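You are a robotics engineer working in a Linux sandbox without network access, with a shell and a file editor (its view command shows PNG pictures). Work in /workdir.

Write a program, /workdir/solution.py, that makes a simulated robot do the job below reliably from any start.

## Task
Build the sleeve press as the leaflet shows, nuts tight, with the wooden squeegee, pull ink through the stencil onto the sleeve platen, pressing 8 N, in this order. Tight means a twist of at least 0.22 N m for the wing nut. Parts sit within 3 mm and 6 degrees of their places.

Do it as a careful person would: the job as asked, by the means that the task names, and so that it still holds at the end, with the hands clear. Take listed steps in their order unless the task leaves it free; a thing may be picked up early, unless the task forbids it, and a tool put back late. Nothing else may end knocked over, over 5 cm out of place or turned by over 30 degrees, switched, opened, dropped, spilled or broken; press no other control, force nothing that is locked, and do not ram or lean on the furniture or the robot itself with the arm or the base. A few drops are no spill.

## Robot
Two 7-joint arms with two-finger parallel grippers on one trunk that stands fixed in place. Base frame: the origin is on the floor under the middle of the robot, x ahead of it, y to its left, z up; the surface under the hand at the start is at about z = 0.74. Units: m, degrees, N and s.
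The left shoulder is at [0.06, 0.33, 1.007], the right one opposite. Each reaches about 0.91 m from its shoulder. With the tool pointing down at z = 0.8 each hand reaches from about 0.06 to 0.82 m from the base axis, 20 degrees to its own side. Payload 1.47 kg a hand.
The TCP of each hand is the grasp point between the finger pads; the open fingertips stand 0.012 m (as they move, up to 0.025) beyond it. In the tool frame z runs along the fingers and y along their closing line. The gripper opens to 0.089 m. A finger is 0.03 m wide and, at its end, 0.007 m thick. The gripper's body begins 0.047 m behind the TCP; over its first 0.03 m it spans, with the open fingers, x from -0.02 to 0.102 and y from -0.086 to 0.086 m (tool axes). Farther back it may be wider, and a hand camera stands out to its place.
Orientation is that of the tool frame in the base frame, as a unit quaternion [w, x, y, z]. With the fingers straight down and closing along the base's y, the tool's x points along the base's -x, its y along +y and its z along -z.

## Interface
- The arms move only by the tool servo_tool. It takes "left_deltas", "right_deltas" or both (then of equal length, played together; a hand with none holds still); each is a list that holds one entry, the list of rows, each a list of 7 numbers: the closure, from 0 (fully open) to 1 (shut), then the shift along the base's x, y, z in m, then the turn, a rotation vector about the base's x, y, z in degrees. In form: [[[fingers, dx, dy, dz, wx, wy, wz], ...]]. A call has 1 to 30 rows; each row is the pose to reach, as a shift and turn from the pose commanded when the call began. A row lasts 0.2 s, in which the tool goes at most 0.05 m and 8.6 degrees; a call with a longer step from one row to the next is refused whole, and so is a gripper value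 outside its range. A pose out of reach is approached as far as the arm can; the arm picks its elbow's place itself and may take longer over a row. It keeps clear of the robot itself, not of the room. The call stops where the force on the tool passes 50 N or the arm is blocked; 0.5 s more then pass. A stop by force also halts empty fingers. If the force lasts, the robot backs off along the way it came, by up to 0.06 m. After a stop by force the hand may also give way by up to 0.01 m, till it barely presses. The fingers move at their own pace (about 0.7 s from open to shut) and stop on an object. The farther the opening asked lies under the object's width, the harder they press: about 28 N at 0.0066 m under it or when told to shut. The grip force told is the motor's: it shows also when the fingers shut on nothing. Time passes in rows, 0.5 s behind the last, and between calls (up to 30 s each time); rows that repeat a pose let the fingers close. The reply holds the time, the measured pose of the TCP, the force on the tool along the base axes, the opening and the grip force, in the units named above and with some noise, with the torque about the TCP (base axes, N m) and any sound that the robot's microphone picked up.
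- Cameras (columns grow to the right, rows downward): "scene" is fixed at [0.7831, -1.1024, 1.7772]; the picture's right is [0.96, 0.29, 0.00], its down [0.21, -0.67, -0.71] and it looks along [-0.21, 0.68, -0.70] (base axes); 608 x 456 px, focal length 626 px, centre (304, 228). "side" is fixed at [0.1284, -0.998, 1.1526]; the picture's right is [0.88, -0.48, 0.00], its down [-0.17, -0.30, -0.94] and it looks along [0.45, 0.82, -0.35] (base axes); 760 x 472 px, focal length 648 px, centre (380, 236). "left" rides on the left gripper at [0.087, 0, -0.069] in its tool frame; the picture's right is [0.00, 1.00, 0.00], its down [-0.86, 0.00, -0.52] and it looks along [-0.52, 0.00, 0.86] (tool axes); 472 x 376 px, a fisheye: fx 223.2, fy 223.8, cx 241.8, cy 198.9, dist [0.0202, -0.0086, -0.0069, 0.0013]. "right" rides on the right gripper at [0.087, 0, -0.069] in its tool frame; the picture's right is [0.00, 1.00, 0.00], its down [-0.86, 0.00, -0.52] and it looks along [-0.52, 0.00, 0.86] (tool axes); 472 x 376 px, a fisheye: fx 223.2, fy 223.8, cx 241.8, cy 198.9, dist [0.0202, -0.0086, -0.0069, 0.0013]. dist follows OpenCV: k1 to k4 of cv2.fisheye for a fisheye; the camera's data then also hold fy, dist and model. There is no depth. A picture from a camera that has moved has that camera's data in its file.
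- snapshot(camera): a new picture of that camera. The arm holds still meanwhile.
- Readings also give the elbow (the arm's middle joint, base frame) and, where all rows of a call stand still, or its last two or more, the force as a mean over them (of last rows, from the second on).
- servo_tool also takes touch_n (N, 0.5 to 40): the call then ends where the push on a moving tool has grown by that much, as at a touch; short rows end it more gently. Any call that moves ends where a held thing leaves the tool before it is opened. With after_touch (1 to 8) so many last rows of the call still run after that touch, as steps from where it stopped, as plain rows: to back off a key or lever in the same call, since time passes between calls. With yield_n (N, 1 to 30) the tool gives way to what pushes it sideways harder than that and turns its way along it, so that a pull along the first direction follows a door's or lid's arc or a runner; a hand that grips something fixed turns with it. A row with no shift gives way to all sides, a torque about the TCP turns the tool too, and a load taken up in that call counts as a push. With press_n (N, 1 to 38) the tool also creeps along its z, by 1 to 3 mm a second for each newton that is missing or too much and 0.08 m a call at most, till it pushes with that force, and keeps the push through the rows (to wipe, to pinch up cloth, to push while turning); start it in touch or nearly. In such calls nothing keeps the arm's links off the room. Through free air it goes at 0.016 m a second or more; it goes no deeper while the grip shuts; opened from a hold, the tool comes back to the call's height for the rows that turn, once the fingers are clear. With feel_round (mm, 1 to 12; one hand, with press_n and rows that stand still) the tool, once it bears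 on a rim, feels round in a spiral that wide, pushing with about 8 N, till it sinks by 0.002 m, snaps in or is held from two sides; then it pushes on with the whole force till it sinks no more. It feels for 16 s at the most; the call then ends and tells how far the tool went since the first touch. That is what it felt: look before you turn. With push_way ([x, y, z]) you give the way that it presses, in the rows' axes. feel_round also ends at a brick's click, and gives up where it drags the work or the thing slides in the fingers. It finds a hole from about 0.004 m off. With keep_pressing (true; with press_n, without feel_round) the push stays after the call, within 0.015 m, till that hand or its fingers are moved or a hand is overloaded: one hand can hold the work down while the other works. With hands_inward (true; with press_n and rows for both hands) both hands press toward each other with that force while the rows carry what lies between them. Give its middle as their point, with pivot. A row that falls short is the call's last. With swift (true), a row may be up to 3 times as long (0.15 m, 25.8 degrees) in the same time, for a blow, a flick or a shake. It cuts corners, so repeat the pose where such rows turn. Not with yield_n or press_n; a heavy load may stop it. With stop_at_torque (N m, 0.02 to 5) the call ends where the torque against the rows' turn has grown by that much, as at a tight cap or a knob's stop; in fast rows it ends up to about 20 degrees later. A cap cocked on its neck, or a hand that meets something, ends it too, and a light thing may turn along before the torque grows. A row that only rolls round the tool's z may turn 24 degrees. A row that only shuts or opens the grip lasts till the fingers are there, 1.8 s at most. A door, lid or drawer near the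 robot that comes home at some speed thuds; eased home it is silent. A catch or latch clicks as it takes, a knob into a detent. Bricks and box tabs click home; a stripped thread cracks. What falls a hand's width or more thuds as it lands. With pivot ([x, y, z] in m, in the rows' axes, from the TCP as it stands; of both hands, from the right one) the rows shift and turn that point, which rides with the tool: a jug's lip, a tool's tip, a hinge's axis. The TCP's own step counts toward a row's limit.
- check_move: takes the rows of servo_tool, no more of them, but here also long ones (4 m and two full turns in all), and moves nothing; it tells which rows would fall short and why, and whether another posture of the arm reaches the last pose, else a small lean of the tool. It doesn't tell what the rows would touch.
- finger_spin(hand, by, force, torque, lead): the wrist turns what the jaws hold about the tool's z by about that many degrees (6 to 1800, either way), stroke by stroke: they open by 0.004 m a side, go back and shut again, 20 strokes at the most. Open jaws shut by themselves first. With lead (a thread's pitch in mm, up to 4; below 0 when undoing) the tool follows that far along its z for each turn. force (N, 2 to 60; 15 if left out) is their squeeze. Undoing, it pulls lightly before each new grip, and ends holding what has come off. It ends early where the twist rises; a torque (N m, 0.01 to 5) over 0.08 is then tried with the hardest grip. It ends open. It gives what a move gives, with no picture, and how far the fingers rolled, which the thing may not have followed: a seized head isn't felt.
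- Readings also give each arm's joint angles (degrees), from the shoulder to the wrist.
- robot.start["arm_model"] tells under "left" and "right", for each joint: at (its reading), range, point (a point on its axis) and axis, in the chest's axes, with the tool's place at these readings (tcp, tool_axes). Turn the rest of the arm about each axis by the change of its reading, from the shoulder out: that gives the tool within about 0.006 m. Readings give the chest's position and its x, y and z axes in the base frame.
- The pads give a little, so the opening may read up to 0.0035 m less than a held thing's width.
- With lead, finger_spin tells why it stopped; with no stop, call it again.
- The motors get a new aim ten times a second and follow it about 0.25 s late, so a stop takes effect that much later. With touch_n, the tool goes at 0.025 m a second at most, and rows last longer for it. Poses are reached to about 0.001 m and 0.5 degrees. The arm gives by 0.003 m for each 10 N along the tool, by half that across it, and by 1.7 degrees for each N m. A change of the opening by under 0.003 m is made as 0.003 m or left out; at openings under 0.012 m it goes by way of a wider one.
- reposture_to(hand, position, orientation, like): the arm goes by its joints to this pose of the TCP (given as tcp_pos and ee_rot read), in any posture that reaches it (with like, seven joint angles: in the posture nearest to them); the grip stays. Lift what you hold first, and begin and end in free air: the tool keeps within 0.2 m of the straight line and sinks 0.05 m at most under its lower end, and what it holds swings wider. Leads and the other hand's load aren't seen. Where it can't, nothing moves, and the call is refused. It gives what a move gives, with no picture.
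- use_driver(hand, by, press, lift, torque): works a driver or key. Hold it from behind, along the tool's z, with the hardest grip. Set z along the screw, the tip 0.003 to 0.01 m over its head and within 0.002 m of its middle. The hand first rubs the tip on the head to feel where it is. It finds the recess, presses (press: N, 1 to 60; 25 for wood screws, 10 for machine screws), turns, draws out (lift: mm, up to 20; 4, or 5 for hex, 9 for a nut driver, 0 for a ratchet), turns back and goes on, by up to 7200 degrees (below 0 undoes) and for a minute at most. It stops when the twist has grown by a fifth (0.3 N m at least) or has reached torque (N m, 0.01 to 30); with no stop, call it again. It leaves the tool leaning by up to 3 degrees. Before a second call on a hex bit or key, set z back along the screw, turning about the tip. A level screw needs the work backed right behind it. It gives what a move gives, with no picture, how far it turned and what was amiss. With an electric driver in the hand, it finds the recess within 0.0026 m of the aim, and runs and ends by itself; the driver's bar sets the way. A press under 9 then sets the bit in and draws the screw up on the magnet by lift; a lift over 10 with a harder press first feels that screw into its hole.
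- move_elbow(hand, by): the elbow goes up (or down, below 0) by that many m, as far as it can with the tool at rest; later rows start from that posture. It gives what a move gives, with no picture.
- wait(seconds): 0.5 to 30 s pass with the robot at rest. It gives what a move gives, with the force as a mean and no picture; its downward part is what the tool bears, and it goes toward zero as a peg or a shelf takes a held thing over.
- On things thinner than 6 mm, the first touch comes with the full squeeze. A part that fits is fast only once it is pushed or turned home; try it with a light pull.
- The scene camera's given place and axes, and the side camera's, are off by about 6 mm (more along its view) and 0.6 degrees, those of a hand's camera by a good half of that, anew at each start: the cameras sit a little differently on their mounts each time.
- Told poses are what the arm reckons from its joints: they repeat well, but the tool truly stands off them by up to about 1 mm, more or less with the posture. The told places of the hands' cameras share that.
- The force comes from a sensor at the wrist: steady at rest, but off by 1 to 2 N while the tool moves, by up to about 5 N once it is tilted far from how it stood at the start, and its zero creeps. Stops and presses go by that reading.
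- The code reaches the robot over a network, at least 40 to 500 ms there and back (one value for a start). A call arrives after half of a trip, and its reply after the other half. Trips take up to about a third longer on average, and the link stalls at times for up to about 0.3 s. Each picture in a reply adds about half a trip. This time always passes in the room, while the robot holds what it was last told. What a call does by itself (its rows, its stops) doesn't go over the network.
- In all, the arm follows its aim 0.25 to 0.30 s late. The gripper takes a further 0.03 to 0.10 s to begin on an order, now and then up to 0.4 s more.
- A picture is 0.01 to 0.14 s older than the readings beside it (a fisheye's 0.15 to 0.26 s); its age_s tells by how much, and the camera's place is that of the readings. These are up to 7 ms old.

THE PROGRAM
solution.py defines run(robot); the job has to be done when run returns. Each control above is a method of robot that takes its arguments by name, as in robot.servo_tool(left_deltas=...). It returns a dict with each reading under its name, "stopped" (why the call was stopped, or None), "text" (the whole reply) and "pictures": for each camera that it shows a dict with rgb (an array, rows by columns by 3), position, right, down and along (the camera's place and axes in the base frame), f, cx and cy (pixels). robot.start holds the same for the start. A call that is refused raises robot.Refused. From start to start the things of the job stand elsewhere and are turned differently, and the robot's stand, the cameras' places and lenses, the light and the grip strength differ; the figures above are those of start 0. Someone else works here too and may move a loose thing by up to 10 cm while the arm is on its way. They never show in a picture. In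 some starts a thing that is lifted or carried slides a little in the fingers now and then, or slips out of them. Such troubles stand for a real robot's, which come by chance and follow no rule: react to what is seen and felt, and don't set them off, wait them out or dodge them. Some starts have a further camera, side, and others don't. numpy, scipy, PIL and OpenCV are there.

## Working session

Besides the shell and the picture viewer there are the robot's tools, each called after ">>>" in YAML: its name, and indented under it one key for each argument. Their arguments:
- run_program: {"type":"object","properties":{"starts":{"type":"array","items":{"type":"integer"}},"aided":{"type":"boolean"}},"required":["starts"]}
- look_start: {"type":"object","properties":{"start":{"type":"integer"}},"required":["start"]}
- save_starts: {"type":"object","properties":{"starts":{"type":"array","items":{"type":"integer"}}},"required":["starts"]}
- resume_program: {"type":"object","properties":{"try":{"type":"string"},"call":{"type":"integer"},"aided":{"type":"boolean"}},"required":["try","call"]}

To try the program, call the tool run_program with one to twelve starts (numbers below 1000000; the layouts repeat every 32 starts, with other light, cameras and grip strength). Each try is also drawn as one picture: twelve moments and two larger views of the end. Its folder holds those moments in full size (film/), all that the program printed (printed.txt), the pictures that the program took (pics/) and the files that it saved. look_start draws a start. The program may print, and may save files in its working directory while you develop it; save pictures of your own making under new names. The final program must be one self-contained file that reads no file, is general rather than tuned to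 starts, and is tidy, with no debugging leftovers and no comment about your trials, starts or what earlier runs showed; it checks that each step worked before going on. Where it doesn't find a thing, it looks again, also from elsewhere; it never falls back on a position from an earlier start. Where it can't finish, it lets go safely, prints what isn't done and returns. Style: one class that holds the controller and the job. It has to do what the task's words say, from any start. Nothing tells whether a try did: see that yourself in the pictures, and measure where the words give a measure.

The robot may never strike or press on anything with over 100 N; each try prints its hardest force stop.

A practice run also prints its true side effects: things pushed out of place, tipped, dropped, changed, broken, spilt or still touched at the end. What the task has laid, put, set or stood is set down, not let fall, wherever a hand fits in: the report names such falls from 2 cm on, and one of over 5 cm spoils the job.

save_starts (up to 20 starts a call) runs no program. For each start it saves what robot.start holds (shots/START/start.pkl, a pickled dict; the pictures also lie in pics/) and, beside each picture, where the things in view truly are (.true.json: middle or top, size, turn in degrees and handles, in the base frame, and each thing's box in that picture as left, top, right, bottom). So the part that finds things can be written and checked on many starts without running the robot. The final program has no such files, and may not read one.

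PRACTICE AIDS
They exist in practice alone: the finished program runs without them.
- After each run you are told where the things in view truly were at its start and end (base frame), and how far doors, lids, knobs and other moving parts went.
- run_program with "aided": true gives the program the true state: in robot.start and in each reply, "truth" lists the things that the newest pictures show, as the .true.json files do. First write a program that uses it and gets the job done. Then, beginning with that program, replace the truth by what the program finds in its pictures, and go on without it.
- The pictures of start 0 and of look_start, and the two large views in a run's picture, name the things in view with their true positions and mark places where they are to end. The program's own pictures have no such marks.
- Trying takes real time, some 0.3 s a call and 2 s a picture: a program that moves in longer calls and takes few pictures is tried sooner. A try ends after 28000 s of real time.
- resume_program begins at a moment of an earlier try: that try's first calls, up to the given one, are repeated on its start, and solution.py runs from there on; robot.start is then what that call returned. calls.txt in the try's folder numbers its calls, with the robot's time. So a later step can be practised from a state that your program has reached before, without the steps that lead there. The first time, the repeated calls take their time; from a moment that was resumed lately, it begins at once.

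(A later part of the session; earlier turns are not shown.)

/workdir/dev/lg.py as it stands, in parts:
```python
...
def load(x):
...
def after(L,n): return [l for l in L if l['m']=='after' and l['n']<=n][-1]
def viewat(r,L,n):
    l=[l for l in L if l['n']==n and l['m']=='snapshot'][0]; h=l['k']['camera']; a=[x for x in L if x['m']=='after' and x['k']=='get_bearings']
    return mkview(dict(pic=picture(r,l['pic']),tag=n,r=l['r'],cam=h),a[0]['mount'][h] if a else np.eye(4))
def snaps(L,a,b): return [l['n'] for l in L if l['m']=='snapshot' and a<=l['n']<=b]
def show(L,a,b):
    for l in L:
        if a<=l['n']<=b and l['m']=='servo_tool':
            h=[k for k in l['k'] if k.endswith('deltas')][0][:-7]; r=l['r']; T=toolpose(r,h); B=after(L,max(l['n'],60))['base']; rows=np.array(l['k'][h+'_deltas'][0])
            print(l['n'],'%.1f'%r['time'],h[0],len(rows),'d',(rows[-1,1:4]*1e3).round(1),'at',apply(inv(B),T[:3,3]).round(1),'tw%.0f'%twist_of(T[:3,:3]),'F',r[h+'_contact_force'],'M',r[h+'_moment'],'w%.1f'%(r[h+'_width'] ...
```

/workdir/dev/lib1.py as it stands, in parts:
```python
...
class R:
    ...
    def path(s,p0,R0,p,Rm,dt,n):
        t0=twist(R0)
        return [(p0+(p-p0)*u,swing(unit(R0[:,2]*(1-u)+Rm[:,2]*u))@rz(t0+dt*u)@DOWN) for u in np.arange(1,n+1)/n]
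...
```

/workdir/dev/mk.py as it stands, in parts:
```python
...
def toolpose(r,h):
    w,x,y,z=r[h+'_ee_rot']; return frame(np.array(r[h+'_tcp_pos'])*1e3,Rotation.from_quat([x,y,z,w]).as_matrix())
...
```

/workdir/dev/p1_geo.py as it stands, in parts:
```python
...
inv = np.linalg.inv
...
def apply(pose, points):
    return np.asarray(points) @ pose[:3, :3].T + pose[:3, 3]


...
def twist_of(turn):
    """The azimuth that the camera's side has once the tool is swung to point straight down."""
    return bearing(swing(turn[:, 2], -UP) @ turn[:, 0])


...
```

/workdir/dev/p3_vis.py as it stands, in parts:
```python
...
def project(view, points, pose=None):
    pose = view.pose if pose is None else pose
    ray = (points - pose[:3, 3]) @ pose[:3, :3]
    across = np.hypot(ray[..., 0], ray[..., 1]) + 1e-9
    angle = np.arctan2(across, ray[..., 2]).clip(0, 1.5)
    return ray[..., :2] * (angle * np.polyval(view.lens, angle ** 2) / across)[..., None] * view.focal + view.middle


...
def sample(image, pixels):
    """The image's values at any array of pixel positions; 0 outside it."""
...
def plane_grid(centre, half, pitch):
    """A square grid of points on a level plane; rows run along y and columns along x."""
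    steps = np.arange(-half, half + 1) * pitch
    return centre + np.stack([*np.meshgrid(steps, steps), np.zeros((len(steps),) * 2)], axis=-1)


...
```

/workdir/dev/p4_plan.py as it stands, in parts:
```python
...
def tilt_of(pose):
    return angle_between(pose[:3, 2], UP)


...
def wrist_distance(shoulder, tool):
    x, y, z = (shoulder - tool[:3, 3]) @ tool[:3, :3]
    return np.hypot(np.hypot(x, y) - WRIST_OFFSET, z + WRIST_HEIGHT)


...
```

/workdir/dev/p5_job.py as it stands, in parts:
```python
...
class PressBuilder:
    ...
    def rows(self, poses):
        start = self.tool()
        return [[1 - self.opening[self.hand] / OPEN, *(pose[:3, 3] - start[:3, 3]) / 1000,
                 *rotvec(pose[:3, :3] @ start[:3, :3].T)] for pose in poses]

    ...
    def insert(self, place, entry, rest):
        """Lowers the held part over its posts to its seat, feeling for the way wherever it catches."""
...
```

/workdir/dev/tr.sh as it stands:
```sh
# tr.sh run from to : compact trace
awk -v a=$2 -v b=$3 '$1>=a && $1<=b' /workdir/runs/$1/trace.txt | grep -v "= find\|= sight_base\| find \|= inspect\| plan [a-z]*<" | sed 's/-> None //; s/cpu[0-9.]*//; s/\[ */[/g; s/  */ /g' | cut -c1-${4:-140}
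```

View /workdir/runs/027_start3/film.png

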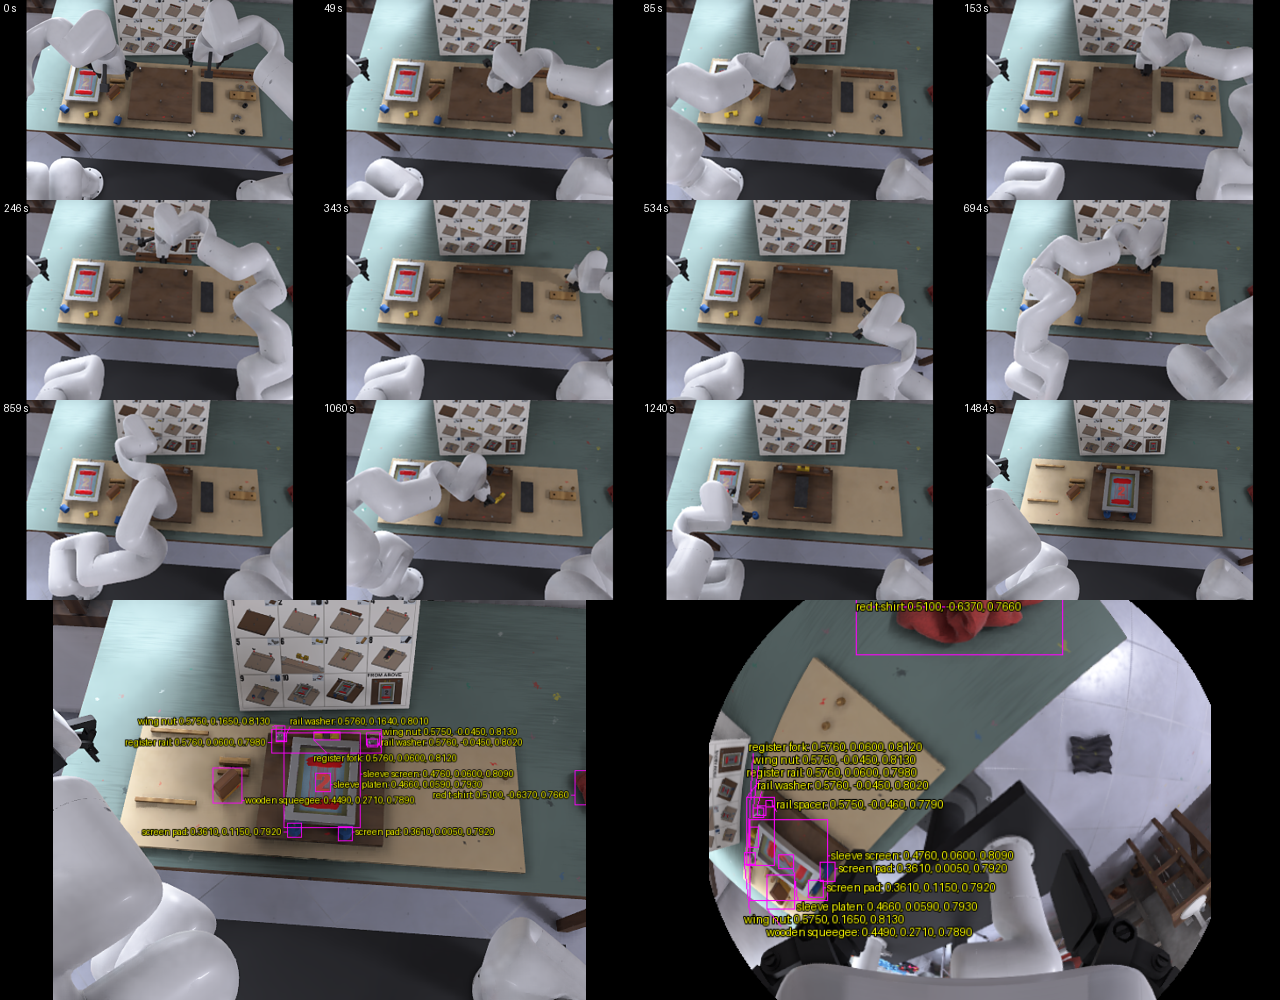

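```bash
cd /workdir/dev && cat > t31.py <<'EOF'
from lg import *
import sys
tiles=[]
for x in sys.argv[1:]:
    r,L=load(x); A=[l for l in L if l['m']=='after']; n=[l['n'] for l in A if l['k']=='pull'][-1]; B=after(L,n)['base']
    ns=[l['n'] for l in A if l['k']=='confirm' and l['n']<n][-1]
    for k in (snaps(L,0,ns)[-1],snaps(L,n,n+500)[-1]):
        v=viewat(r,L,k); g=plane_grid(np.array([-5.,0,30]),210,.5)[60:-60]; im=sample(v.image,project(v,apply(B,g))); tiles.append(np.uint8(im.clip(0,255)))
    if x==sys.argv[1]: show(L,n-5,n)
cv2.imwrite('/workdir/view/a.png',np.vstack([np.hstack(tiles[i:i+2]) for i in range(0,len(tiles),2)])[...,::-1])
EOF
python t31.py 027_start3 027_start13; python - <<'EOF'
import sys; sys.path.insert(0,'/workdir/dev')
from lg import *
for s in (0,5,10,13,19,20):
    r,L=load('027_start%d'%s); B=after(L,9999)['base']; o=[]
    for i,l in enumerate(L):
        if l['m']=='servo_tool' and 'press_n' in l['k']:
            h=[k for k in l['k'] if k.endswith('deltas')][0][:-7]
            o.append('p%.1f F%s z%.1f'%(l['k']['press_n'],l['r'][h+'_contact_force'],apply(inv(B),toolpose(l['r'],h)[:3,3])[2]))
    print(s,' | '.join(o))
print(l['r']['text'][:0]); 
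print([l for l in L if l['m']=='servo_tool' and 'press_n' in l['k']][-1]['r']['text'][:900])
EOF
```

```text
896 1446.2 l 3 d [0. 0. 0.] at [ 63.4  -0.4 137.5] tw-90 F [-0.6, 1.4, -0.7] M [-0.26, -0.1, 0.02] w22.0 q7 -44  []
897 1448.4 l 1 d [  0.6   0.1 -38. ] at [63.6 -0.4 99.5] tw-90 F [-0.3, 1.8, -0.4] M [-0.29, -0.06, 0.01] w22.0 q7 -42  []
898 1449.5 l 9 d [ 0.4  0.1 -9. ] at [64.6 -0.3 99.3] tw-90 F [-0.1, 1.6, -0.1] M [-0.28, -0.04, 0.02] w22.0 q7 -42 stopped in row 3 (left hand): the force on th []
899 1452.1 l 10 d [0. 0. 0.] at [65.3 -0.6 99.2] tw-90 F [-0.6, 1.9, 6.4] M [-0.31, 0.03, 0.01] w22.0 q7 -42  []
900 1454.7 l 10 d [0. 0. 0.] at [65.6 -0.8 99.2] tw-90 F [-0.2, 1.2, 7.2] M [-0.35, -0.01, -0.02] w22.0 q7 -42  []
901 1460.9 l 28 d [-1.38e+02 -2.00e-01 -1.00e-01] at [-69.6  -2.1  98.6] tw-90 F [1.5, 1.8, 9.2] M [-0.25, -0.15, 0.02] w22.0 q7 -48  []
0 p8.0 F[-0.3, 1.0, 7.4] z98.3 | p7.0 F[0.4, 0.3, 6.0] z98.3 | p7.4 F[0.3, 0.5, 7.5] z98.2 | p6.3 F[3.2, -0.6, 4.5] z98.4
5 p8.0 F[-2.4, 0.9, 7.3] z99.0 | p8.0 F[2.1, -0.2, 6.8] z99.0
10 p8.0 F[-1.2, 0.0, 7.9] z101.0 | p7.2 F[-0.9, -0.3, 6.6] z101.0 | p7.7 F[-0.9, -0.2, 6.7] z101.0 | p7.7 F[2.2, -0.5, 7.0] z101.2
13 p8.0 F[-1.6, 0.0, 6.7] z98.5 | p8.6 F[-1.4, -0.2, 7.8] z98.5 | p8.1 F[0.5, -0.1, 5.9] z98.8 | p9.5 F[3.2, -0.1, 8.5] z98.5
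19 p8.0 F[-0.3, 0.0, 7.2] z99.3 | p7.2 F[0.1, -0.1, 6.0] z99.3 | p7.6 F[-0.1, 0.3, 7.1] z99.3 | p6.9 F[2.6, -1.1, 6.7] z99.7
20 p8.0 F[-1.3, 0.6, 7.2] z97.9 | p8.6 F[-1.4, -0.2, 7.3] z97.9 | p9.1 F[-1.6, -0.1, 8.6] z97.8 | p8.3 F[2.3, 0.6, 8.2] z98.1

time: 1420.7
left_tcp_pos: [0.4014, -0.0916, 0.8679]
left_ee_rot: [-0.003, 0.708, -0.706, 0.004]
left_contact_force: [2.3, 0.6, 8.2]
left_still pressing with: 8.3
left_moment: [0.05, -0.21, 0.04]
left_width: 0.0218
left_grip_force: 25.5
left_joint angles: [50.2, 19.6, 1.0, 108.6, -1.0, 51.3, -38.0]
left_elbow: [0.1541, 0.216, 1.265]
right_tcp_pos: [0.3302, -0.4696, 1.0822]
right_ee_rot: [0.0, 0.925, -0.381, 0.003]
right_contact_force: [-0.1, 0.2, 0.0]
right_moment: [-0.06, -0.01, -0.01]
right_width: 0.0889
right_grip_force: 0.0
right_joint angles: [-12.8, -34.9, -10.3, 128.7, -5.9, 85.4, 24.0]
right_elbow: [-0.0641, -0.311, 1.277]
left joints allow a turn about the tool's z of: [170.0, -250.0]
chest position: [0.0002, 0.0002, 1.007]
chest axes: [[1.0, 0.0, 0.0001], [0.0, 1.0, -0.0001], [-0.0001, 0.0001, 1.0]]
```

View /workdir/view/a.png

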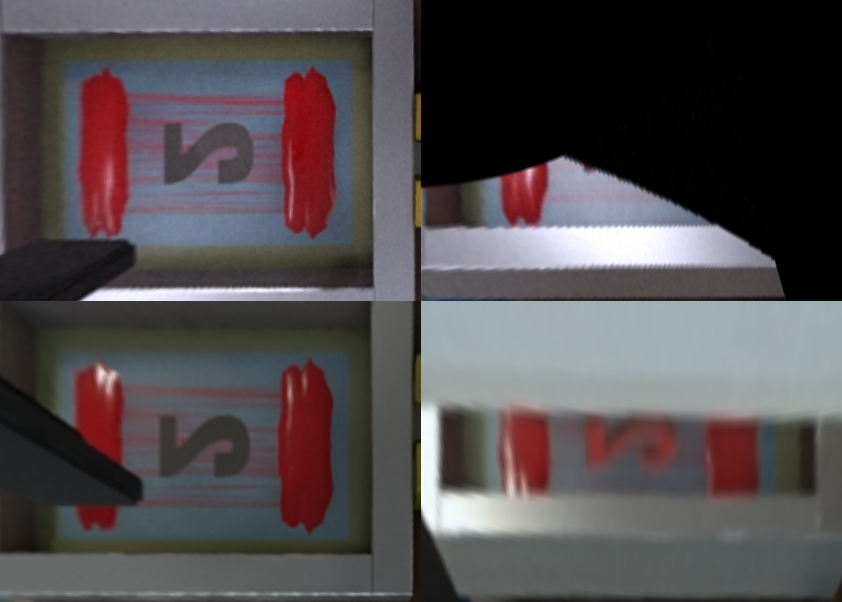

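```bash
cd /workdir && python - <<'EOF'
import cv2,glob,numpy as np
T=[]
for s in (0,3,5,10,13,19,20):
    im=cv2.imread(sorted(glob.glob(f'runs/027_start{s}/film/*.png'))[-1]); f=im.astype(int)
    red=(f[...,2]>f[...,1]*1.8+15)&(f[...,2]>f[...,0]*1.8+15); red[:, 480:]=0
    y,x=np.nonzero(red); cx,cy=int(np.median(x)),int(np.median(y))
    T.append(cv2.resize(im[max(cy-50,0):cy+50,cx-35:cx+35],(182,260),interpolation=cv2.INTER_CUBIC))
cv2.imwrite('view/a.png',np.hstack(T))
EOF
bash dev/tr.sh 027_start8 255 330 170 | head -50; echo; grep -n "pull\|blade" runs/027_start13/trace.txt | head
```

```text
 256.1 #125 refine <genexpr> moved [-0.2 -0.4 0. ] turn [0. -0. 0.1] sup 0.72 vs press base [-0.5 -0.8 0.2] t0
 256.1 #125 refine confirm moved [-0.7 0.1 1. ] turn [-0.2 0.5 0.1] sup 0.86 vs rail spacer [0.7 -0.6 1.2] t0
 256.1 #125 inspect rail<187.1 -278.8 -19.4|5> t5
 264.9 #131 locate rail ['<186.9 -278.4 -19.4|5> 0.88+0.81']
 264.9 #132 = plan -> plan(grasp(right w38 l7 g0) fit><105.0 -2.6 46.4|7> c1.7) F [-0.2 -0.1 0.1] M0.00 w88.6 
 264.9 #132 pick rail<186.9 -278.4 -19.4|5> t5 grasp(right w38 l7 g0)
 271.2 #136 refine pick moved [-0.3 -0.2 -0. ] turn [-0. -0. 0.] sup 0.73 vs register rail [0.2 -0.5 0.2] t5
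 280.1 #139 = descend <186.3 -279.3 9.1|3> -> 0.9 F [-0.4 -0.4 0.2] M0.00 w46.8 <186.3 -278.7 10.0|2>
 281.6 #140 = grip 28 F [-1. -0.2 1.2] M0.01 w38.2 <186.4 -278.8 10.1|2>
 290.7 #145 refine <genexpr> moved [0.7 0.3 -0. ] turn [-0. -0. 0.1] sup 0.83 vs press base [0.3 -0.5 0.2] t0
 290.7 #145 insert <105.0 -2.5 46.4|7> 26 3
 295.3 #148 = descend <105.0 -2.5 84.8|7> 0 -> 0.2 F [-0.5 -0.4 -0.7] M-0.02 w38.2 <105.5 -2.9 85.0|7>
 303.8 #151 = sink 814.1 [-0.8 -0.4 -0.6] -> 830.1 F [-0.8 -0.2 0.9] M-0.06 w38.2 <104.7 -2.5 59.9|7>
 310.3 #153 = feel_round <104.7 -2.5 59.9|7> 1.3 F [-2.6 2.4 3.1] M-0.08 w38.2 <104.6 -2.6 58.8|6>
 318.9 #158 = sink 814.1 [-0.8 -0.4 -0.6] -> 820.1 F [-1.4 0.2 -0.3] M-0.13 w38.2 <104.5 -3.0 49.9|7>
 325.4 #160 = feel_round <104.5 -3.0 49.9|7> 1.3 F [0. 2.5 0.5] M-0.05 w38.2 <104.1 -3.1 48.7|7>

515:1435.1 #776  pull
530:1474.0 #800  !! pull the blade does not meet the stencil
534:1492.2 #806  pull
```

View /workdir/view/a.png

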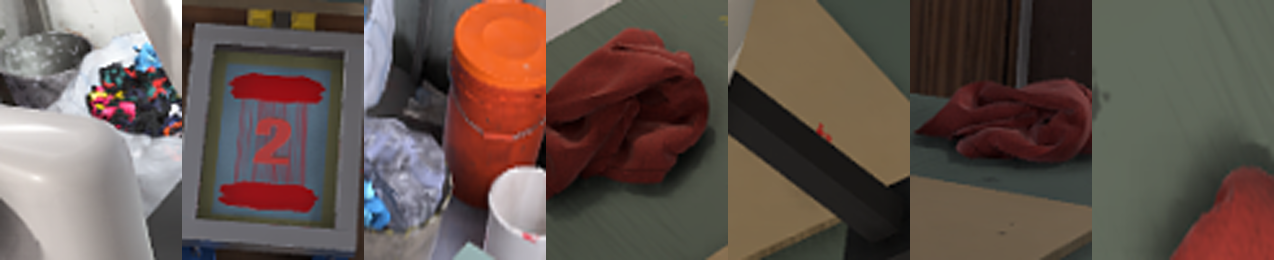

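```bash
cd /workdir && bash dev/tr.sh 027_start8 330 420 190 | head -34; echo; bash dev/tr.sh 027_start13 1460 1476 150; echo;  bash dev/tr.sh 027_start21 215 345 200 | grep -v "locate\|refine" | head -40
```

```text
 330.4 #163 = sink 814.1 [-0.8 -0.4 -0.6] -> 817.7 F [-0.5 0.3 1.6] M-0.02 w38.2 <104.4 -3.1 47.5|7>
 331.9 #164 = grip 47 F [-0.2 -0.5 0.2] M-0.01 w47.2 <104.4 -3.6 46.9|6>
 331.9 #164 confirm rail<105.0 0.0 18.0|0> t0
 338.5 #169 refine <genexpr> moved [-0.1 -0.2 -0. ] turn [0. -0. -0.1] sup 0.76 vs press base [0.2 -0.8 0.2] t0
 338.5 #169 refine confirm moved [-0.2 -0.8 0.6] turn [-0.1 0.7 -0.1] sup 0.84 vs register rail [-0. -0.4 1.3] t0
 338.5 #170 check right hand would fall short: row 1, 2, 3, 4, 5, 6, 7, 8, 9 (row 1: joint 4 at its end (1 is at the shoulder); short by 0.024 m and 5.0 degrees; anothe
 338.5 #171 check right hand would fall short: row 1, 2, 3, 4, 5, 6, 7, 8, 9 (row 1: joint 4 at its end (1 is at the shoulder); short by 0.024 m and 5.0 degrees; anothe
 338.5 #172 check right hand would fall short: row 1, 2, 3, 4, 5, 6, 7, 8 (row 1: joint 4 at its end (1 is at the shoulder); short by 0.163 m and 31.0 degrees; another 
 338.5 #173 check right hand would fall short: row 1, 2, 3, 4, 5, 6, 7, 8 (row 1: joint 4 at its end (1 is at the shoulder); short by 0.163 m and 31.0 degrees; another 
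 338.5 #174 check right hand would fall short: row 1, 2, 3, 4, 5, 6, 7, 8 (row 1: joint 4 at its end (1 is at the shoulder); short by 0.119 m and 18.0 degrees; another 
 338.5 #175 check right hand would fall short: row 1, 2, 3, 4, 5, 6, 7, 8 (row 1: joint 4 at its end (1 is at the shoulder); short by 0.119 m and 18.0 degrees; another 
 338.5 #176 check right hand would fall short: row 1, 2, 3, 4, 5, 6, 7, 8 (row 1: joint 4 at its end (1 is at the shoulder); short by 0.119 m and 13.0 degrees; another 
 338.5 #177 check right hand would fall short: row 1, 2, 3, 4, 5, 6, 7, 8 (row 1: joint 4 at its end (1 is at the shoulder); short by 0.119 m and 13.0 degrees; another 
 338.5 #178 check right hand would fall short: row 1, 2, 3, 4, 5, 6, 7, 8, 9 (row 1: joint 4 at its end (1 is at the shoulder); short by 0.024 m and 5.0 degrees; anothe
 338.5 #179 check right hand would fall short: row 1, 2, 3, 4, 5, 6, 7, 8, 9 (row 1: joint 4 at its end (1 is at the shoulder); short by 0.024 m and 5.0 degrees; anothe
 338.5 #180 check right hand would fall short: row 1, 2, 3, 4, 5, 6, 7, 8 (row 1: joint 4 at its end (1 is at the shoulder); short by 0.163 m and 31.0 degrees; another 
 338.5 #181 check right hand would fall short: row 1, 2, 3, 4, 5, 6, 7, 8 (row 1: joint 4 at its end (1 is at the shoulder); short by 0.163 m and 31.0 degrees; another 
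 338.5 #182 check right hand would fall short: row 1, 2, 3, 4, 5, 6, 7, 8, 9 (row 1: joint 4 at its end (1 is at the shoulder); short by 0.02 m and 4.0 degrees; another
 338.5 #183 check right hand would fall short: row 1, 2, 3, 4, 5, 6, 7, 8, 9 (row 1: joint 4 at its end (1 is at the shoulder); short by 0.02 m and 4.0 degrees; another
 338.5 #184 check right hand would fall short: row 1, 2, 3, 4, 5, 6, 7, 8 (row 1: joint 4 at its end (1 is at the shoulder); short by 0.145 m and 10.0 degrees; another 
 338.5 #185 check right hand would fall short: row 1, 2, 3, 4, 5, 6, 7, 8 (row 1: joint 4 at its end (1 is at the shoulder); short by 0.145 m and 10.0 degrees; another 
 338.5 #185 nudge washer<59.6 -365.0 -9.0|0> t0 ns
 338.5 #185 !! plan it had to be pushed free first
 338.5 #185 put_back
 338.5 #185 inspect washer<59.6 -365.0 -9.0|0> t0
 350.8 #191 locate washer []
 350.8 #191 !! inspect it is not where it was
 350.8 #191 put_back
 350.8 #192 check right hand would fall short: row 1, 2, 3, 4, 5, 6, 7, 8, 9 (row 1: joint 4 at its end (1 is at the shoulder); short by 0.135 m and 41.0 degrees; anoth
 350.8 #193 check right hand would fall short: row 1, 2, 3, 4, 5, 6, 7, 8, 9 (row 1: joint 4 at its end (1 is at the shoulder); short by 0.135 m and 41.0 degrees; anoth
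 350.8 #194 check right hand would fall short: row 1, 2, 3, 4, 5, 6, 7, 8, 9, 10 (row 1: joint 4 at its end (1 is at the shoulder); short by 0.038 m and 13.0 degrees; a
 350.8 #195 check right hand would fall short: row 1, 2, 3, 4, 5, 6, 7, 8, 9, 10 (row 1: joint 4 at its end (1 is at the shoulder); short by 0.038 m and 13.0 degrees; a
 350.8 #196 check right hand would fall short: row 1, 2, 3, 4, 5, 6, 7, 8, 9 (row 1: joint 4 at its end (1 is at the shoulder); short by 0.029 m and 5.0 degrees; anothe
 350.8 #197 check right hand would fall short: row 1, 2, 3, 4, 5, 6, 7, 8, 9 (row 1: joint 4 at its end (1 is at the shoulder); short by 0.029 m and 5.0 degrees; anothe

1467.4 #796 refine <genexpr> moved [0.7 0.2 0. ] turn [-0. 0. 0.] sup 0.84 vs press base [-0.9 -0.2 -0.5] t0
1474.0 #800 = descend <64.0 -0.2 90.5|0> 9 2 -> 9.2 F [0. 0. -0.1] M0.01 w22.1 <63.5 0.3 99.7|0>
1474.0 #800 !! pull the blade does not meet the stencil
1474.0 #800 put_back

 217.7 #120 = sink 795.9 [-0.3 0.2 -0.3] -> 842.5 F [-0.6 -0.1 -0.4] M0.00 w20.0 <105.8 -104.6 72.6|0>
 223.8 #122 = feel_round <105.8 -104.6 72.6|0> 2.1 F [-3. 0.9 0. ] M0.00 w20.0 <105.9 -105.1 70.9|0>
 230.8 #126 = sink 795.9 [-0.3 0.2 -0.3] -> 829.1 F [-1.2 0.6 0.1] M-0.01 w20.0 <105.9 -104.8 59.2|0>
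 236.9 #128 = feel_round <105.9 -104.8 59.2|0> 1.3 F [-0.3 1.3 2.8] M-0.01 w20.0 <105.9 -104.9 59.2|0>
 238.5 #129 = sink 795.9 [-0.3 0.2 -0.3] -> 828.9 F [-0.6 0.4 0.3] M-0.01 w20.0 <105.9 -105.5 59.0|0>
 244.8 #131 = feel_round <105.9 -104.8 59.2|0> 1.7 F [2.2 1.3 -1.1] M0.00 w20.0 <104.2 -105.5 57.9|0>
 253.8 #134 = sink 795.9 [-0.3 0.2 -0.3] -> 799.0 F [-0.4 -0.2 0.3] M0.00 w20.0 <104.7 -105.3 29.1|0>
 255.2 #135 = grip 29 F [-0.1 0. -0.3] M0.00 w28.8 <104.7 -105.3 29.0|0>
 255.2 #135 confirm spacer<105.0 -105.0 0.0|0> t0
 260.2 #141 = plan -> plan(grasp(right w38 l14 g1) fit><105.0 -25.3 46.3|14> c2.7) F [-0.4 0. 0. ] M0.00 w88.8 
 260.2 #141 pick rail<125.9 -304.2 -18.0|0> t0 grasp(right w38 l14 g1)
 275.4 #148 = descend <124.6 -330.9 7.3|14> 9 -> 0.5 F [-0.7 0. 0.7] M-0.03 w47.7 <125.1 -330.9 7.8|14>
 278.0 #150 = grip 28 F [-1.3 0.1 1.4] M-0.13 w38.1 <125.2 -330.8 9.1|14>
 284.8 #155 insert <105.0 -25.2 46.3|14> 26 3
 286.1 #156 !! insert the hand does not get there
 286.1 #156 put_back
 312.9 #170 !! descend the arm makes no headway
 312.9 #170 !! put_back the arm makes no headway
 314.3 #171 = grip 47 F [-0.6 0.1 0.3] M-0.02 w47.2 <133.6 -84.2 85.5|13>
 316.0 #172 inspect rail<132.0 -59.6 56.8|3> t3
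 321.2 #178 inspect rail<203.4 -58.8 -30.0|0> t0
 326.3 #184 nudge rail<202.8 -67.4 -30.0|0> t0 ns
 326.3 #184 !! plan it had to be pushed free first
 326.3 #184 put_back
 326.3 #184 inspect rail<202.8 -67.4 -30.0|0> t0
 332.0 #190 nudge rail<203.4 -58.5 -30.0|0> t0 ns
 334.2 #191 !! plan it had to be pushed free first
 334.2 #191 put_back
 334.2 #191 survey
```

```bash
cd /workdir/dev && cat >> lg.py <<'EOF'
def joints(L,a,b):
    for l in L:
        if a<=l['n']<=b and l['m']=='servo_tool':
            h=[k for k in l['k'] if k.endswith('deltas')][0][:-7]; r=l['r']; T=toolpose(r,h); rows=np.array(l['k'][h+'_deltas'][0])
            print(l['n'],h[0],len(rows),'d',(rows[-1,1:4]*1e3).round().astype(int),'%.0f'%rows[-1,6],'at',T[:3,3].round().astype(int),'tw%.0f l%.0f'%(twist_of(T[:3,:3]),180-tilt_of(T)),'q',np.round(r[h+'_joint angles']).astype(int).tolist(),'e',np.round(np.array(r[h+'_elbow'])*1e3).astype(int).tolist(),(r['stopped'] or '')[30:70],'OUT' if 'out of reach' in r['text'] else '')
EOF
python -c "
from lg import *
r,L=load('027_start8'); joints(L,126,147); joints(L,165,169); joints(L,186,190); print([l['r']['text'] for l in L if l['n']==170][0][:600])
r,L=load('027_start21'); joints(L,136,158)
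import pickle; s=pickle.load(open('/workdir/shots/0/start.pkl','rb')); print(s['arm_model']['right'])
"
```

```text
126 r 11 d [  21 -352   57] -30 at [ 672 -209  927] tw-1 l0 q [37, 38, -37, 78, 23, 72, -1] e [249, -228, 1214]  
128 r 5 d [ 66 -63   0] 0 at [ 738 -273  927] tw0 l0 q [20, 52, -33, 52, 26, 82, -6] e [311, -267, 1153]  
130 r 5 d [-67 -56   0] -0 at [ 671 -328  927] tw-0 l0 q [29, 35, -40, 83, 23, 70, -13] e [253, -261, 1223]  
133 r 5 d [ 88  24 -58] 3 at [ 759 -304  870] tw3 l3 q [17, 56, -32, 55, 29, 73, -12] e [323, -277, 1135]  
135 r 4 d [-33  70  -1] 0 at [ 726 -235  868] tw3 l3 q [28, 48, -32, 69, 27, 67, -8] e [293, -240, 1168]  
137 r 2 d [ 31 -35   1] -0 at [ 757 -270  869] tw3 l3 q [20, 56, -30, 55, 27, 73, -9] e [321, -265, 1134]  
138 r 2 d [  0   0 -84] -0 at [ 757 -270  785] tw3 l3 q [21, 61, -30, 60, 30, 63, -11] e [330, -256, 1108]  
139 r 6 d [ 0  0 -5] -0 at [ 757 -269  780] tw3 l2 q [20, 62, -30, 59, 31, 64, -11] e [332, -258, 1104]  
140 r 2 d [0 0 0] 0 at [ 757 -270  780] tw3 l2 q [20, 62, -30, 59, 31, 64, -11] e [332, -258, 1105]  
141 r 6 d [  0   0 102] 0 at [ 757 -270  881] tw3 l2 q [19, 56, -30, 53, 27, 75, -9] e [322, -269, 1135]  
142 r 19 d [-46 277 -11] 87 at [710   2 871] tw88 l7 q [27, 71, -12, 22, 18, 84, -66] e [326, -205, 1053]  OUT
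144 r 4 d [-69   4   0] 2 at [640   7 870] tw90 l7 q [37, 44, -13, 72, 17, 63, -70] e [258, -197, 1184]  
146 r 1 d [36  0  0] 0 at [677   7 870] tw90 l7 q [33, 53, -12, 56, 17, 70, -70] e [288, -196, 1143]  
147 r 1 d [  0   0 -15] 0 at [676   8 856] tw90 l7 q [33, 53, -12, 58, 17, 68, -70] e [288, -194, 1141]  
165 r 5 d [ 0  0 52] 0 at [675   6 869] tw90 l6 q [32, 52, -10, 57, 15, 69, -69] e [287, -197, 1146]  
166 r 3 d [35  0  0] 0 at [710   6 869] tw91 l7 q [22, 72, 17, 20, -10, 84, -63] e [326, -203, 1047]  
168 r 4 d [-69   0   0] -0 at [686   7 870] tw90 l6 q [27, 85, 11, -4, -6, 96, -63] e [319, -186, 983]  OUT
186 r 17 d [-123 -282   -3] -105 at [686   5 870] tw90 l6 q [27, 85, 12, -4, -6, 96, -63] e [319, -186, 982]  OUT
188 r 17 d [ -72 -356   -2] -104 at [686   2 870] tw89 l6 q [27, 84, 12, -3, -6, 97, -62] e [321, -188, 986]  OUT
190 r 17 d [-154 -393   -3] -103 at [686   0 870] tw88 l6 q [27, 85, 12, -4, -6, 97, -62] e [320, -188, 982]  OUT
right hand would fall short: row 1, 2, 3, 4, 5, 6, 7, 8, 9 (row 1: joint 4 at its end (1 is at the shoulder); short by 0.024 m and 5.0 degrees; another posture of the arm reaches the last pose)
136 r 5 d [ 0  0 69] 0 at [674 -46 867] tw0 l0 q [36, 50, -20, 62, 16, 71, 17] e [278, -194, 1158]  
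137 r 3 d [  0 -35   0] 0 at [675 -81 868] tw-0 l0 q [35, 46, -20, 68, 16, 68, 14] e [272, -206, 1174]  
139 r 4 d [ 0 69 -1] 0 at [674 -11 867] tw0 l0 q [36, 55, -18, 53, 16, 74, 21] e [286, -185, 1136]  
142 r 16 d [  58 -258    3] 89 at [ 732 -269  871] tw90 l14 q [1, 47, 0, 65, 15, 69, -95] e [311, -326, 1168]  
144 r 4 d [-70   0   0] -0 at [ 661 -269  870] tw90 l14 q [1, 31, 0, 92, 16, 58, -98] e [256, -326, 1231]  
146 r 1 d [34 -1  0] -0 at [ 695 -271  871] tw90 l14 q [1, 38, 0, 80, 16, 62, -96] e [281, -327, 1206]  
147 r 2 d [  0   0 -84] 0 at [ 696 -271  786] tw90 l14 q [2, 45, 0, 83, 18, 53, -100] e [303, -324, 1178]  
148 r 9 d [ 0  0 -9] 0 at [ 696 -271  778] tw90 l14 q [2, 46, 0, 83, 18, 52, -100] e [306, -324, 1175]  
149 r 1 d [0 0 1] 0 at [ 696 -271  779] tw90 l14 q [2, 46, 0, 83, 18, 52, -100] e [306, -324, 1175]  
150 r 2 d [0 0 0] 0 at [ 696 -271  779] tw90 l14 q [2, 46, 0, 83, 18, 52, -100] e [306, -324, 1175]  
151 r 6 d [ 0  0 91] 0 at [ 695 -271  870] tw90 l14 q [1, 38, 0, 80, 16, 62, -97] e [282, -326, 1206]  
152 r 10 d [ 15 306   1] 0 at [709  34 870] tw90 l14 q [24, 72, 8, 23, 5, 80, -65] e [327, -205, 1051]  
154 r 4 d [-69   1   0] -0 at [689  36 870] tw90 l14 q [26, 86, 8, -4, 5, 92, -63] e [322, -192, 978]  OUT
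156 r 1 d [-13  -1   0] 0 at [688  36 870] tw90 l14 q [27, 86, 8, -4, 5, 92, -63] e [321, -191, 975]  OUT
157 r 8 d [   9 -306    0] -0 at [691  27 872] tw90 l14 q [26, 85, 8, -3, 5, 93, -64] e [324, -195, 981]  OUT
158 r 7 d [   6 -298  -86] -1 at [691  23 870] tw90 l14 q [25, 86, 8, -4, 5, 93, -64] e [324, -196, 977]  OUT
{'at': [-64.01, -37.63, 47.96, 121.16, 27.0, 86.56, 155.53], 'range': [[-175.0, 175.0], [-116.0, 118.0], [-175.0, 175.0], [-3.0, 181.0], [-175.0, 175.0], [-95.0, 178.0], [-175.0, 175.0]], 'point': [[0.06, -0.33, 0.0], [0.06, -0.33, 0.0], [-0.0184, -0.1692, 0.2321], [0.0289, -0.1772, 0.2535], [0.3584, -0.2884, 0.3019], [0.3584, -0.2884, 0.3019], [0.4276, -0.3199, 0.2049]], 'axis': [[0.0, 0.0, 1.0], [0.8989, 0.4382, 0.0], [-0.2675, 0.5488, 0.792], [0.3442, 0.8222, -0.4534], [0.9086, -0.4134, -0.06], [0.4141, 0.9102, -0.0003], [-0.0002, -0.0002, -1.0]], 'slides': [False, False, False, False, False, False, False], 'tcp': [0.4275, -0.32, 0.0551], 'tool_axes': [[-1.0, -0.0001, 0.0002], [-0.0001, 1.0, -0.0002], [-0.0002, -0.0002, -1.0]]}
```

```bash
cd /workdir/dev; cat > t32.py <<'EOF'
from lg import *
SH={'left':np.array([60.,330,1007]),'right':np.array([60.,-330,1007])}
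D=[]
for s in (0,3,5,10,13,17,19,20):
    r,L=load('027_start%d'%s); o=[]
    for l in L:
        if l['m']=='servo_tool':
            h=[k for k in l['k'] if k.endswith('deltas')][0][:-7]; T=toolpose(l['r'],h); q=l['r'][h+'_joint angles']; out='out of reach' in l['r']['text']
            D.append((wrist_distance(SH[h],T),out,*q))
            if out: o.append('%d:%.0f/q4=%.0f'%(l['n'],D[-1][0],q[3]))
    print(s,' '.join(o[:14]),len(o))
D=np.array(D)
for a in list(range(80,160,20))+list(range(600,665,5)):
    m=(D[:,0]>=a)&(D[:,0]<a+(5 if a>500 else 20))
    if m.any(): print(a,m.sum(),'q4 %.0f..%.0f'%(D[m,5].min(),D[m,5].max()),'out',int(D[m,1].sum()))
print('abs max',abs(D[:,2:]).max(0).round(), 'min q6', D[:,7].min())
EOF
python t32.py
```

```text
0  0
3  0
5 845:649/q4=22 1
10 75:648/q4=22 93:648/q4=20 154:649/q4=21 162:648/q4=25 163:649/q4=25 203:649/q4=24 211:649/q4=23 212:649/q4=26 230:648/q4=28 244:649/q4=22 255:649/q4=28 11
13 157:648/q4=18 180:648/q4=26 2
17 130:649/q4=24 138:649/q4=26 151:649/q4=22 3
19 148:649/q4=21 174:649/q4=21 843:595/q4=66 855:595/q4=65 869:595/q4=66 880:594/q4=66 1051:648/q4=24 7
20  0
140 3 q4 174..174 out 0
600 83 q4 65..68 out 0
605 124 q4 61..65 out 0
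610 164 q4 58..63 out 0
615 135 q4 53..60 out 0
620 164 q4 50..57 out 0
625 179 q4 46..54 out 0
630 78 q4 44..51 out 0
635 143 q4 42..47 out 0
640 26 q4 34..42 out 0
645 27 q4 18..35 out 20
abs max [176. 101. 150. 174. 108. 125. 176.] min q6 -6.0
```

```bash
cd /workdir/dev && python -c "
from lg import *
for s in (0,3,5,10,13,17,19,20):
    r,L=load('027_start%d'%s); o=[]
    for l in L:
        if l['m']=='servo_tool':
            h=[k for k in l['k'] if k.endswith('deltas')][0][:-7]; q=np.abs(l['r'][h+'_joint angles'])
            for j in (0,2,6):
                if q[j]>(165 if j==6 else 130): o.append('%d:%sq%d=%.0f'%(l['n'],h[0],j+1,q[j]))
    print(s,' '.join(o[:12]),len(o))
r,L=load('027_start19'); joints(L,836,846)
"; bash tr.sh 027_start17 760 900 170 | grep -v "put_back\|check" | head -40
```

```text
0 31:rq1=142 31:rq3=140 56:rq3=135 60:rq1=136 96:rq1=133 96:rq3=133 98:rq1=132 100:rq1=153 112:rq1=138 112:rq3=131 116:rq1=148 122:rq1=148 131
3 472:rq3=135 473:rq1=131 473:rq3=138 474:rq1=132 474:rq3=139 475:rq1=132 475:rq3=139 476:rq3=134 613:lq7=176 617:lq7=166 621:lq7=165 640:lq3=131 27
5  0
10 610:lq3=134 612:lq3=132 614:lq1=138 614:lq3=139 718:lq1=134 718:lq3=138 6
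13 75:lq1=132 77:lq1=131 78:lq1=130 79:lq1=130 80:lq1=132 81:lq1=132 82:lq1=132 83:lq1=132 84:lq1=132 85:lq1=132 86:lq1=132 87:lq1=130 60
17 517:rq1=141 530:lq3=137 2
19 311:lq1=132 311:lq3=138 466:lq3=137 535:lq3=137 623:lq3=137 641:rq1=143 642:rq1=145 643:rq1=146 644:rq1=146 645:rq1=143 646:rq1=159 648:rq1=164 49
20  0
836 r 1 d [  0 -35   0] -0 at [ 621 -286  868] tw-0 l0 q [142, -34, -129, 102, -30, 59, 24] e [235, -415, 1232]  
837 r 2 d [  0  -1 -83] 0 at [ 620 -287  784] tw-0 l0 q [146, -41, -135, 104, -37, 50, 28] e [264, -424, 1203]  
838 r 7 d [ 1  0 -6] 0 at [ 621 -286  778] tw0 l0 q [146, -42, -136, 104, -38, 50, 28] e [267, -425, 1199]  
839 r 2 d [0 0 0] 0 at [ 621 -287  778] tw0 l0 q [146, -42, -136, 104, -38, 50, 28] e [267, -425, 1199]  
840 r 6 d [ 0  0 91] 0 at [ 620 -288  868] tw0 l0 q [142, -34, -129, 102, -30, 60, 24] e [235, -417, 1232]  
841 r 9 d [ -4 262   0] -0 at [617 -25 868] tw0 l0 q [173, -51, -126, 79, -42, 71, 50] e [309, -316, 1169]  
843 r 4 d [-1 70  0] -0 at [616  26 869] tw-0 l0 q [175, -75, -94, 66, -75, 93, 61] e [347, -301, 1079]  OUT
845 r 1 d [ -1 -16  -1] 0 at [616  10 868] tw0 l0 q [172, -75, -93, 69, -74, 92, 61] e [348, -319, 1081]  
846 r 1 d [  0   0 -37] 0 at [615  10 831] tw0 l0 q [171, -77, -96, 72, -76, 89, 62] e [352, -323, 1067]  
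 765.9 #415 locate nut ['<-195.0 -435.0 -21.8|89> 0.90+0.68']
 765.9 #416 = plan -> plan(grasp(right w38 l0 g1) stage><-53.7 18.5 26.5|69> c8.6) F [-0.4 -0.1 -0.1] M-0.02 w88.7 
 765.9 #416 pick nut<-195.0 -435.0 -21.8|89> t91 grasp(right w38 l0 g1)
 772.0 #420 refine pick moved [-0.4 0.2 0.5] turn [-0. 0. -0.3] sup 0.65 vs wing nut [-0.6 1.2 -0.2] t90
 780.6 #423 = descend <-187.4 -448.5 0.7|18> 9 -> 1.5 F [-0.3 -0.5 0.7] M-0.02 w46.7 <-187.2 -448.6 2.2|18>
 783.0 #425 = grip 28 F [-2. -2.1 2.8] M0.00 w28.0 <-188.0 -449.9 4.1|18>
 783.0 #425 !! pick the grip missed
 785.1 #426 survey
 815.4 #443 refine <genexpr> moved [0.2 0. 0. ] turn [-0. 0. -0.1] sup 0.62 vs press base [-0.1 -0.1 -0.7] t0
 815.4 #443 refine <genexpr> moved [-10.1 -1.1 0. ] turn [-0. 0. 0.1] sup 0.62 vs press base [-0.1 -0.1 -0.7] t0
 815.4 #443 take_stock [8]
 815.4 #443 locate screen ['<35.5 354.2 -9.9|0> 0.83+0.59']
 815.4 #443 locate platen ['<-0.9 -208.2 -18.0|0> 0.95+0.77']
 815.4 #443 locate squeegee ['<19.7 167.9 -18.0|0> 0.86+0.42']
 815.4 #443 locate riser ['<-1.1 -297.3 -18.0|0> 0.96+0.70']
 815.4 #443 locate pad ['<-26.1 241.6 -3.0|90> 0.91+0.78', '<-95.6 228.0 -3.0|90> 0.88+0.77']
 815.4 #443 locate fork ['<-139.2 330.9 -10.0|90> 0.92+0.62']
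 815.4 #443 locate nut ['<-194.8 -432.4 -21.4|86> 0.76+0.63', '<141.0 331.9 -9.7|88> 0.08+0.39', '<-176.0 -585.0 -10.0|0> 0.00+0.00']
 815.4 #443 inspect nut<-194.8 -432.4 -21.4|86> t94
 837.1 #450 locate nut ['<-193.2 -433.4 -22.0|89> 0.88+0.63']
 837.1 #451 = plan -> plan(grasp(right w38 l0 g1) stage><-53.8 18.4 26.4|69> c9.1) F [-0.4 -0.3 -0.3] M-0.02 w88.7 
 837.1 #451 pick nut<-193.2 -433.4 -22.0|89> t89 grasp(right w38 l0 g1)
 843.8 #455 refine pick moved [-0.6 0.3 0.1] turn [0. 0. 0.3] sup 0.64 vs wing nut [-1.2 1.2 -0.4] t90
 853.0 #458 = descend <-185.6 -446.7 0.9|19> 9 -> 1.2 F [-0.2 -0.4 1. ] M-0.01 w46.5 <-185.6 -446.5 2.1|19>
 855.5 #460 = grip 28 F [-2.8 -2.2 2.8] M0.00 w28.0 <-186.6 -448.3 4.4|19>
 855.5 #460 !! pick the grip missed
 857.7 #461 inspect nut<-193.8 -433.1 -22.0|89> t89
 864.4 #467 locate nut ['<-193.2 -432.7 -22.0|88> 0.89+0.63']
 864.4 #468 = plan -> plan(grasp(right w38 l0 g1) stage><-53.5 94.7 31.8|69> c7.7) F [-0.3 -0.3 -0.3] M-0.02 w88.5 
 864.4 #468 pick nut<-193.2 -432.7 -22.0|88> t88 grasp(right w38 l0 g1)
 870.7 #472 refine pick moved [-0.1 0.1 0.9] turn [-0. 0. -0.4] sup 0.65 vs wing nut [-0.5 0.1 0.6] t89
 879.3 #475 = descend <-180.3 -449.9 0.7|19> 9 -> 1.2 F [-0.2 -0.1 0.2] M-0.02 w46.7 <-180.1 -449.9 1.9|18>
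 881.7 #477 = grip 28 F [-3.2 -1.5 4. ] M0.02 w28.0 <-180.9 -452.0 4.0|18>
 881.7 #477 !! pick the grip missed
 883.9 #478 inspect nut<-193.3 -432.5 -22.0|88> t88
 890.6 #484 locate nut ['<-193.2 -431.0 -22.0|89> 0.91+0.62']
 890.6 #485 = plan -> plan(grasp(right w38 l0 g1) stage><-23.6 41.6 35.7|69> c8.0) F [-0.3 -0.2 -0.5] M-0.01 w88.7 
 890.6 #485 pick nut<-193.2 -431.0 -22.0|89> t89 grasp(right w38 l0 g1)
 896.7 #489 refine pick moved [-0.5 0.5 0. ] turn [-0. 0. 0.5] sup 0.62 vs wing nut [-0.5 1.4 -0.5] t90
```

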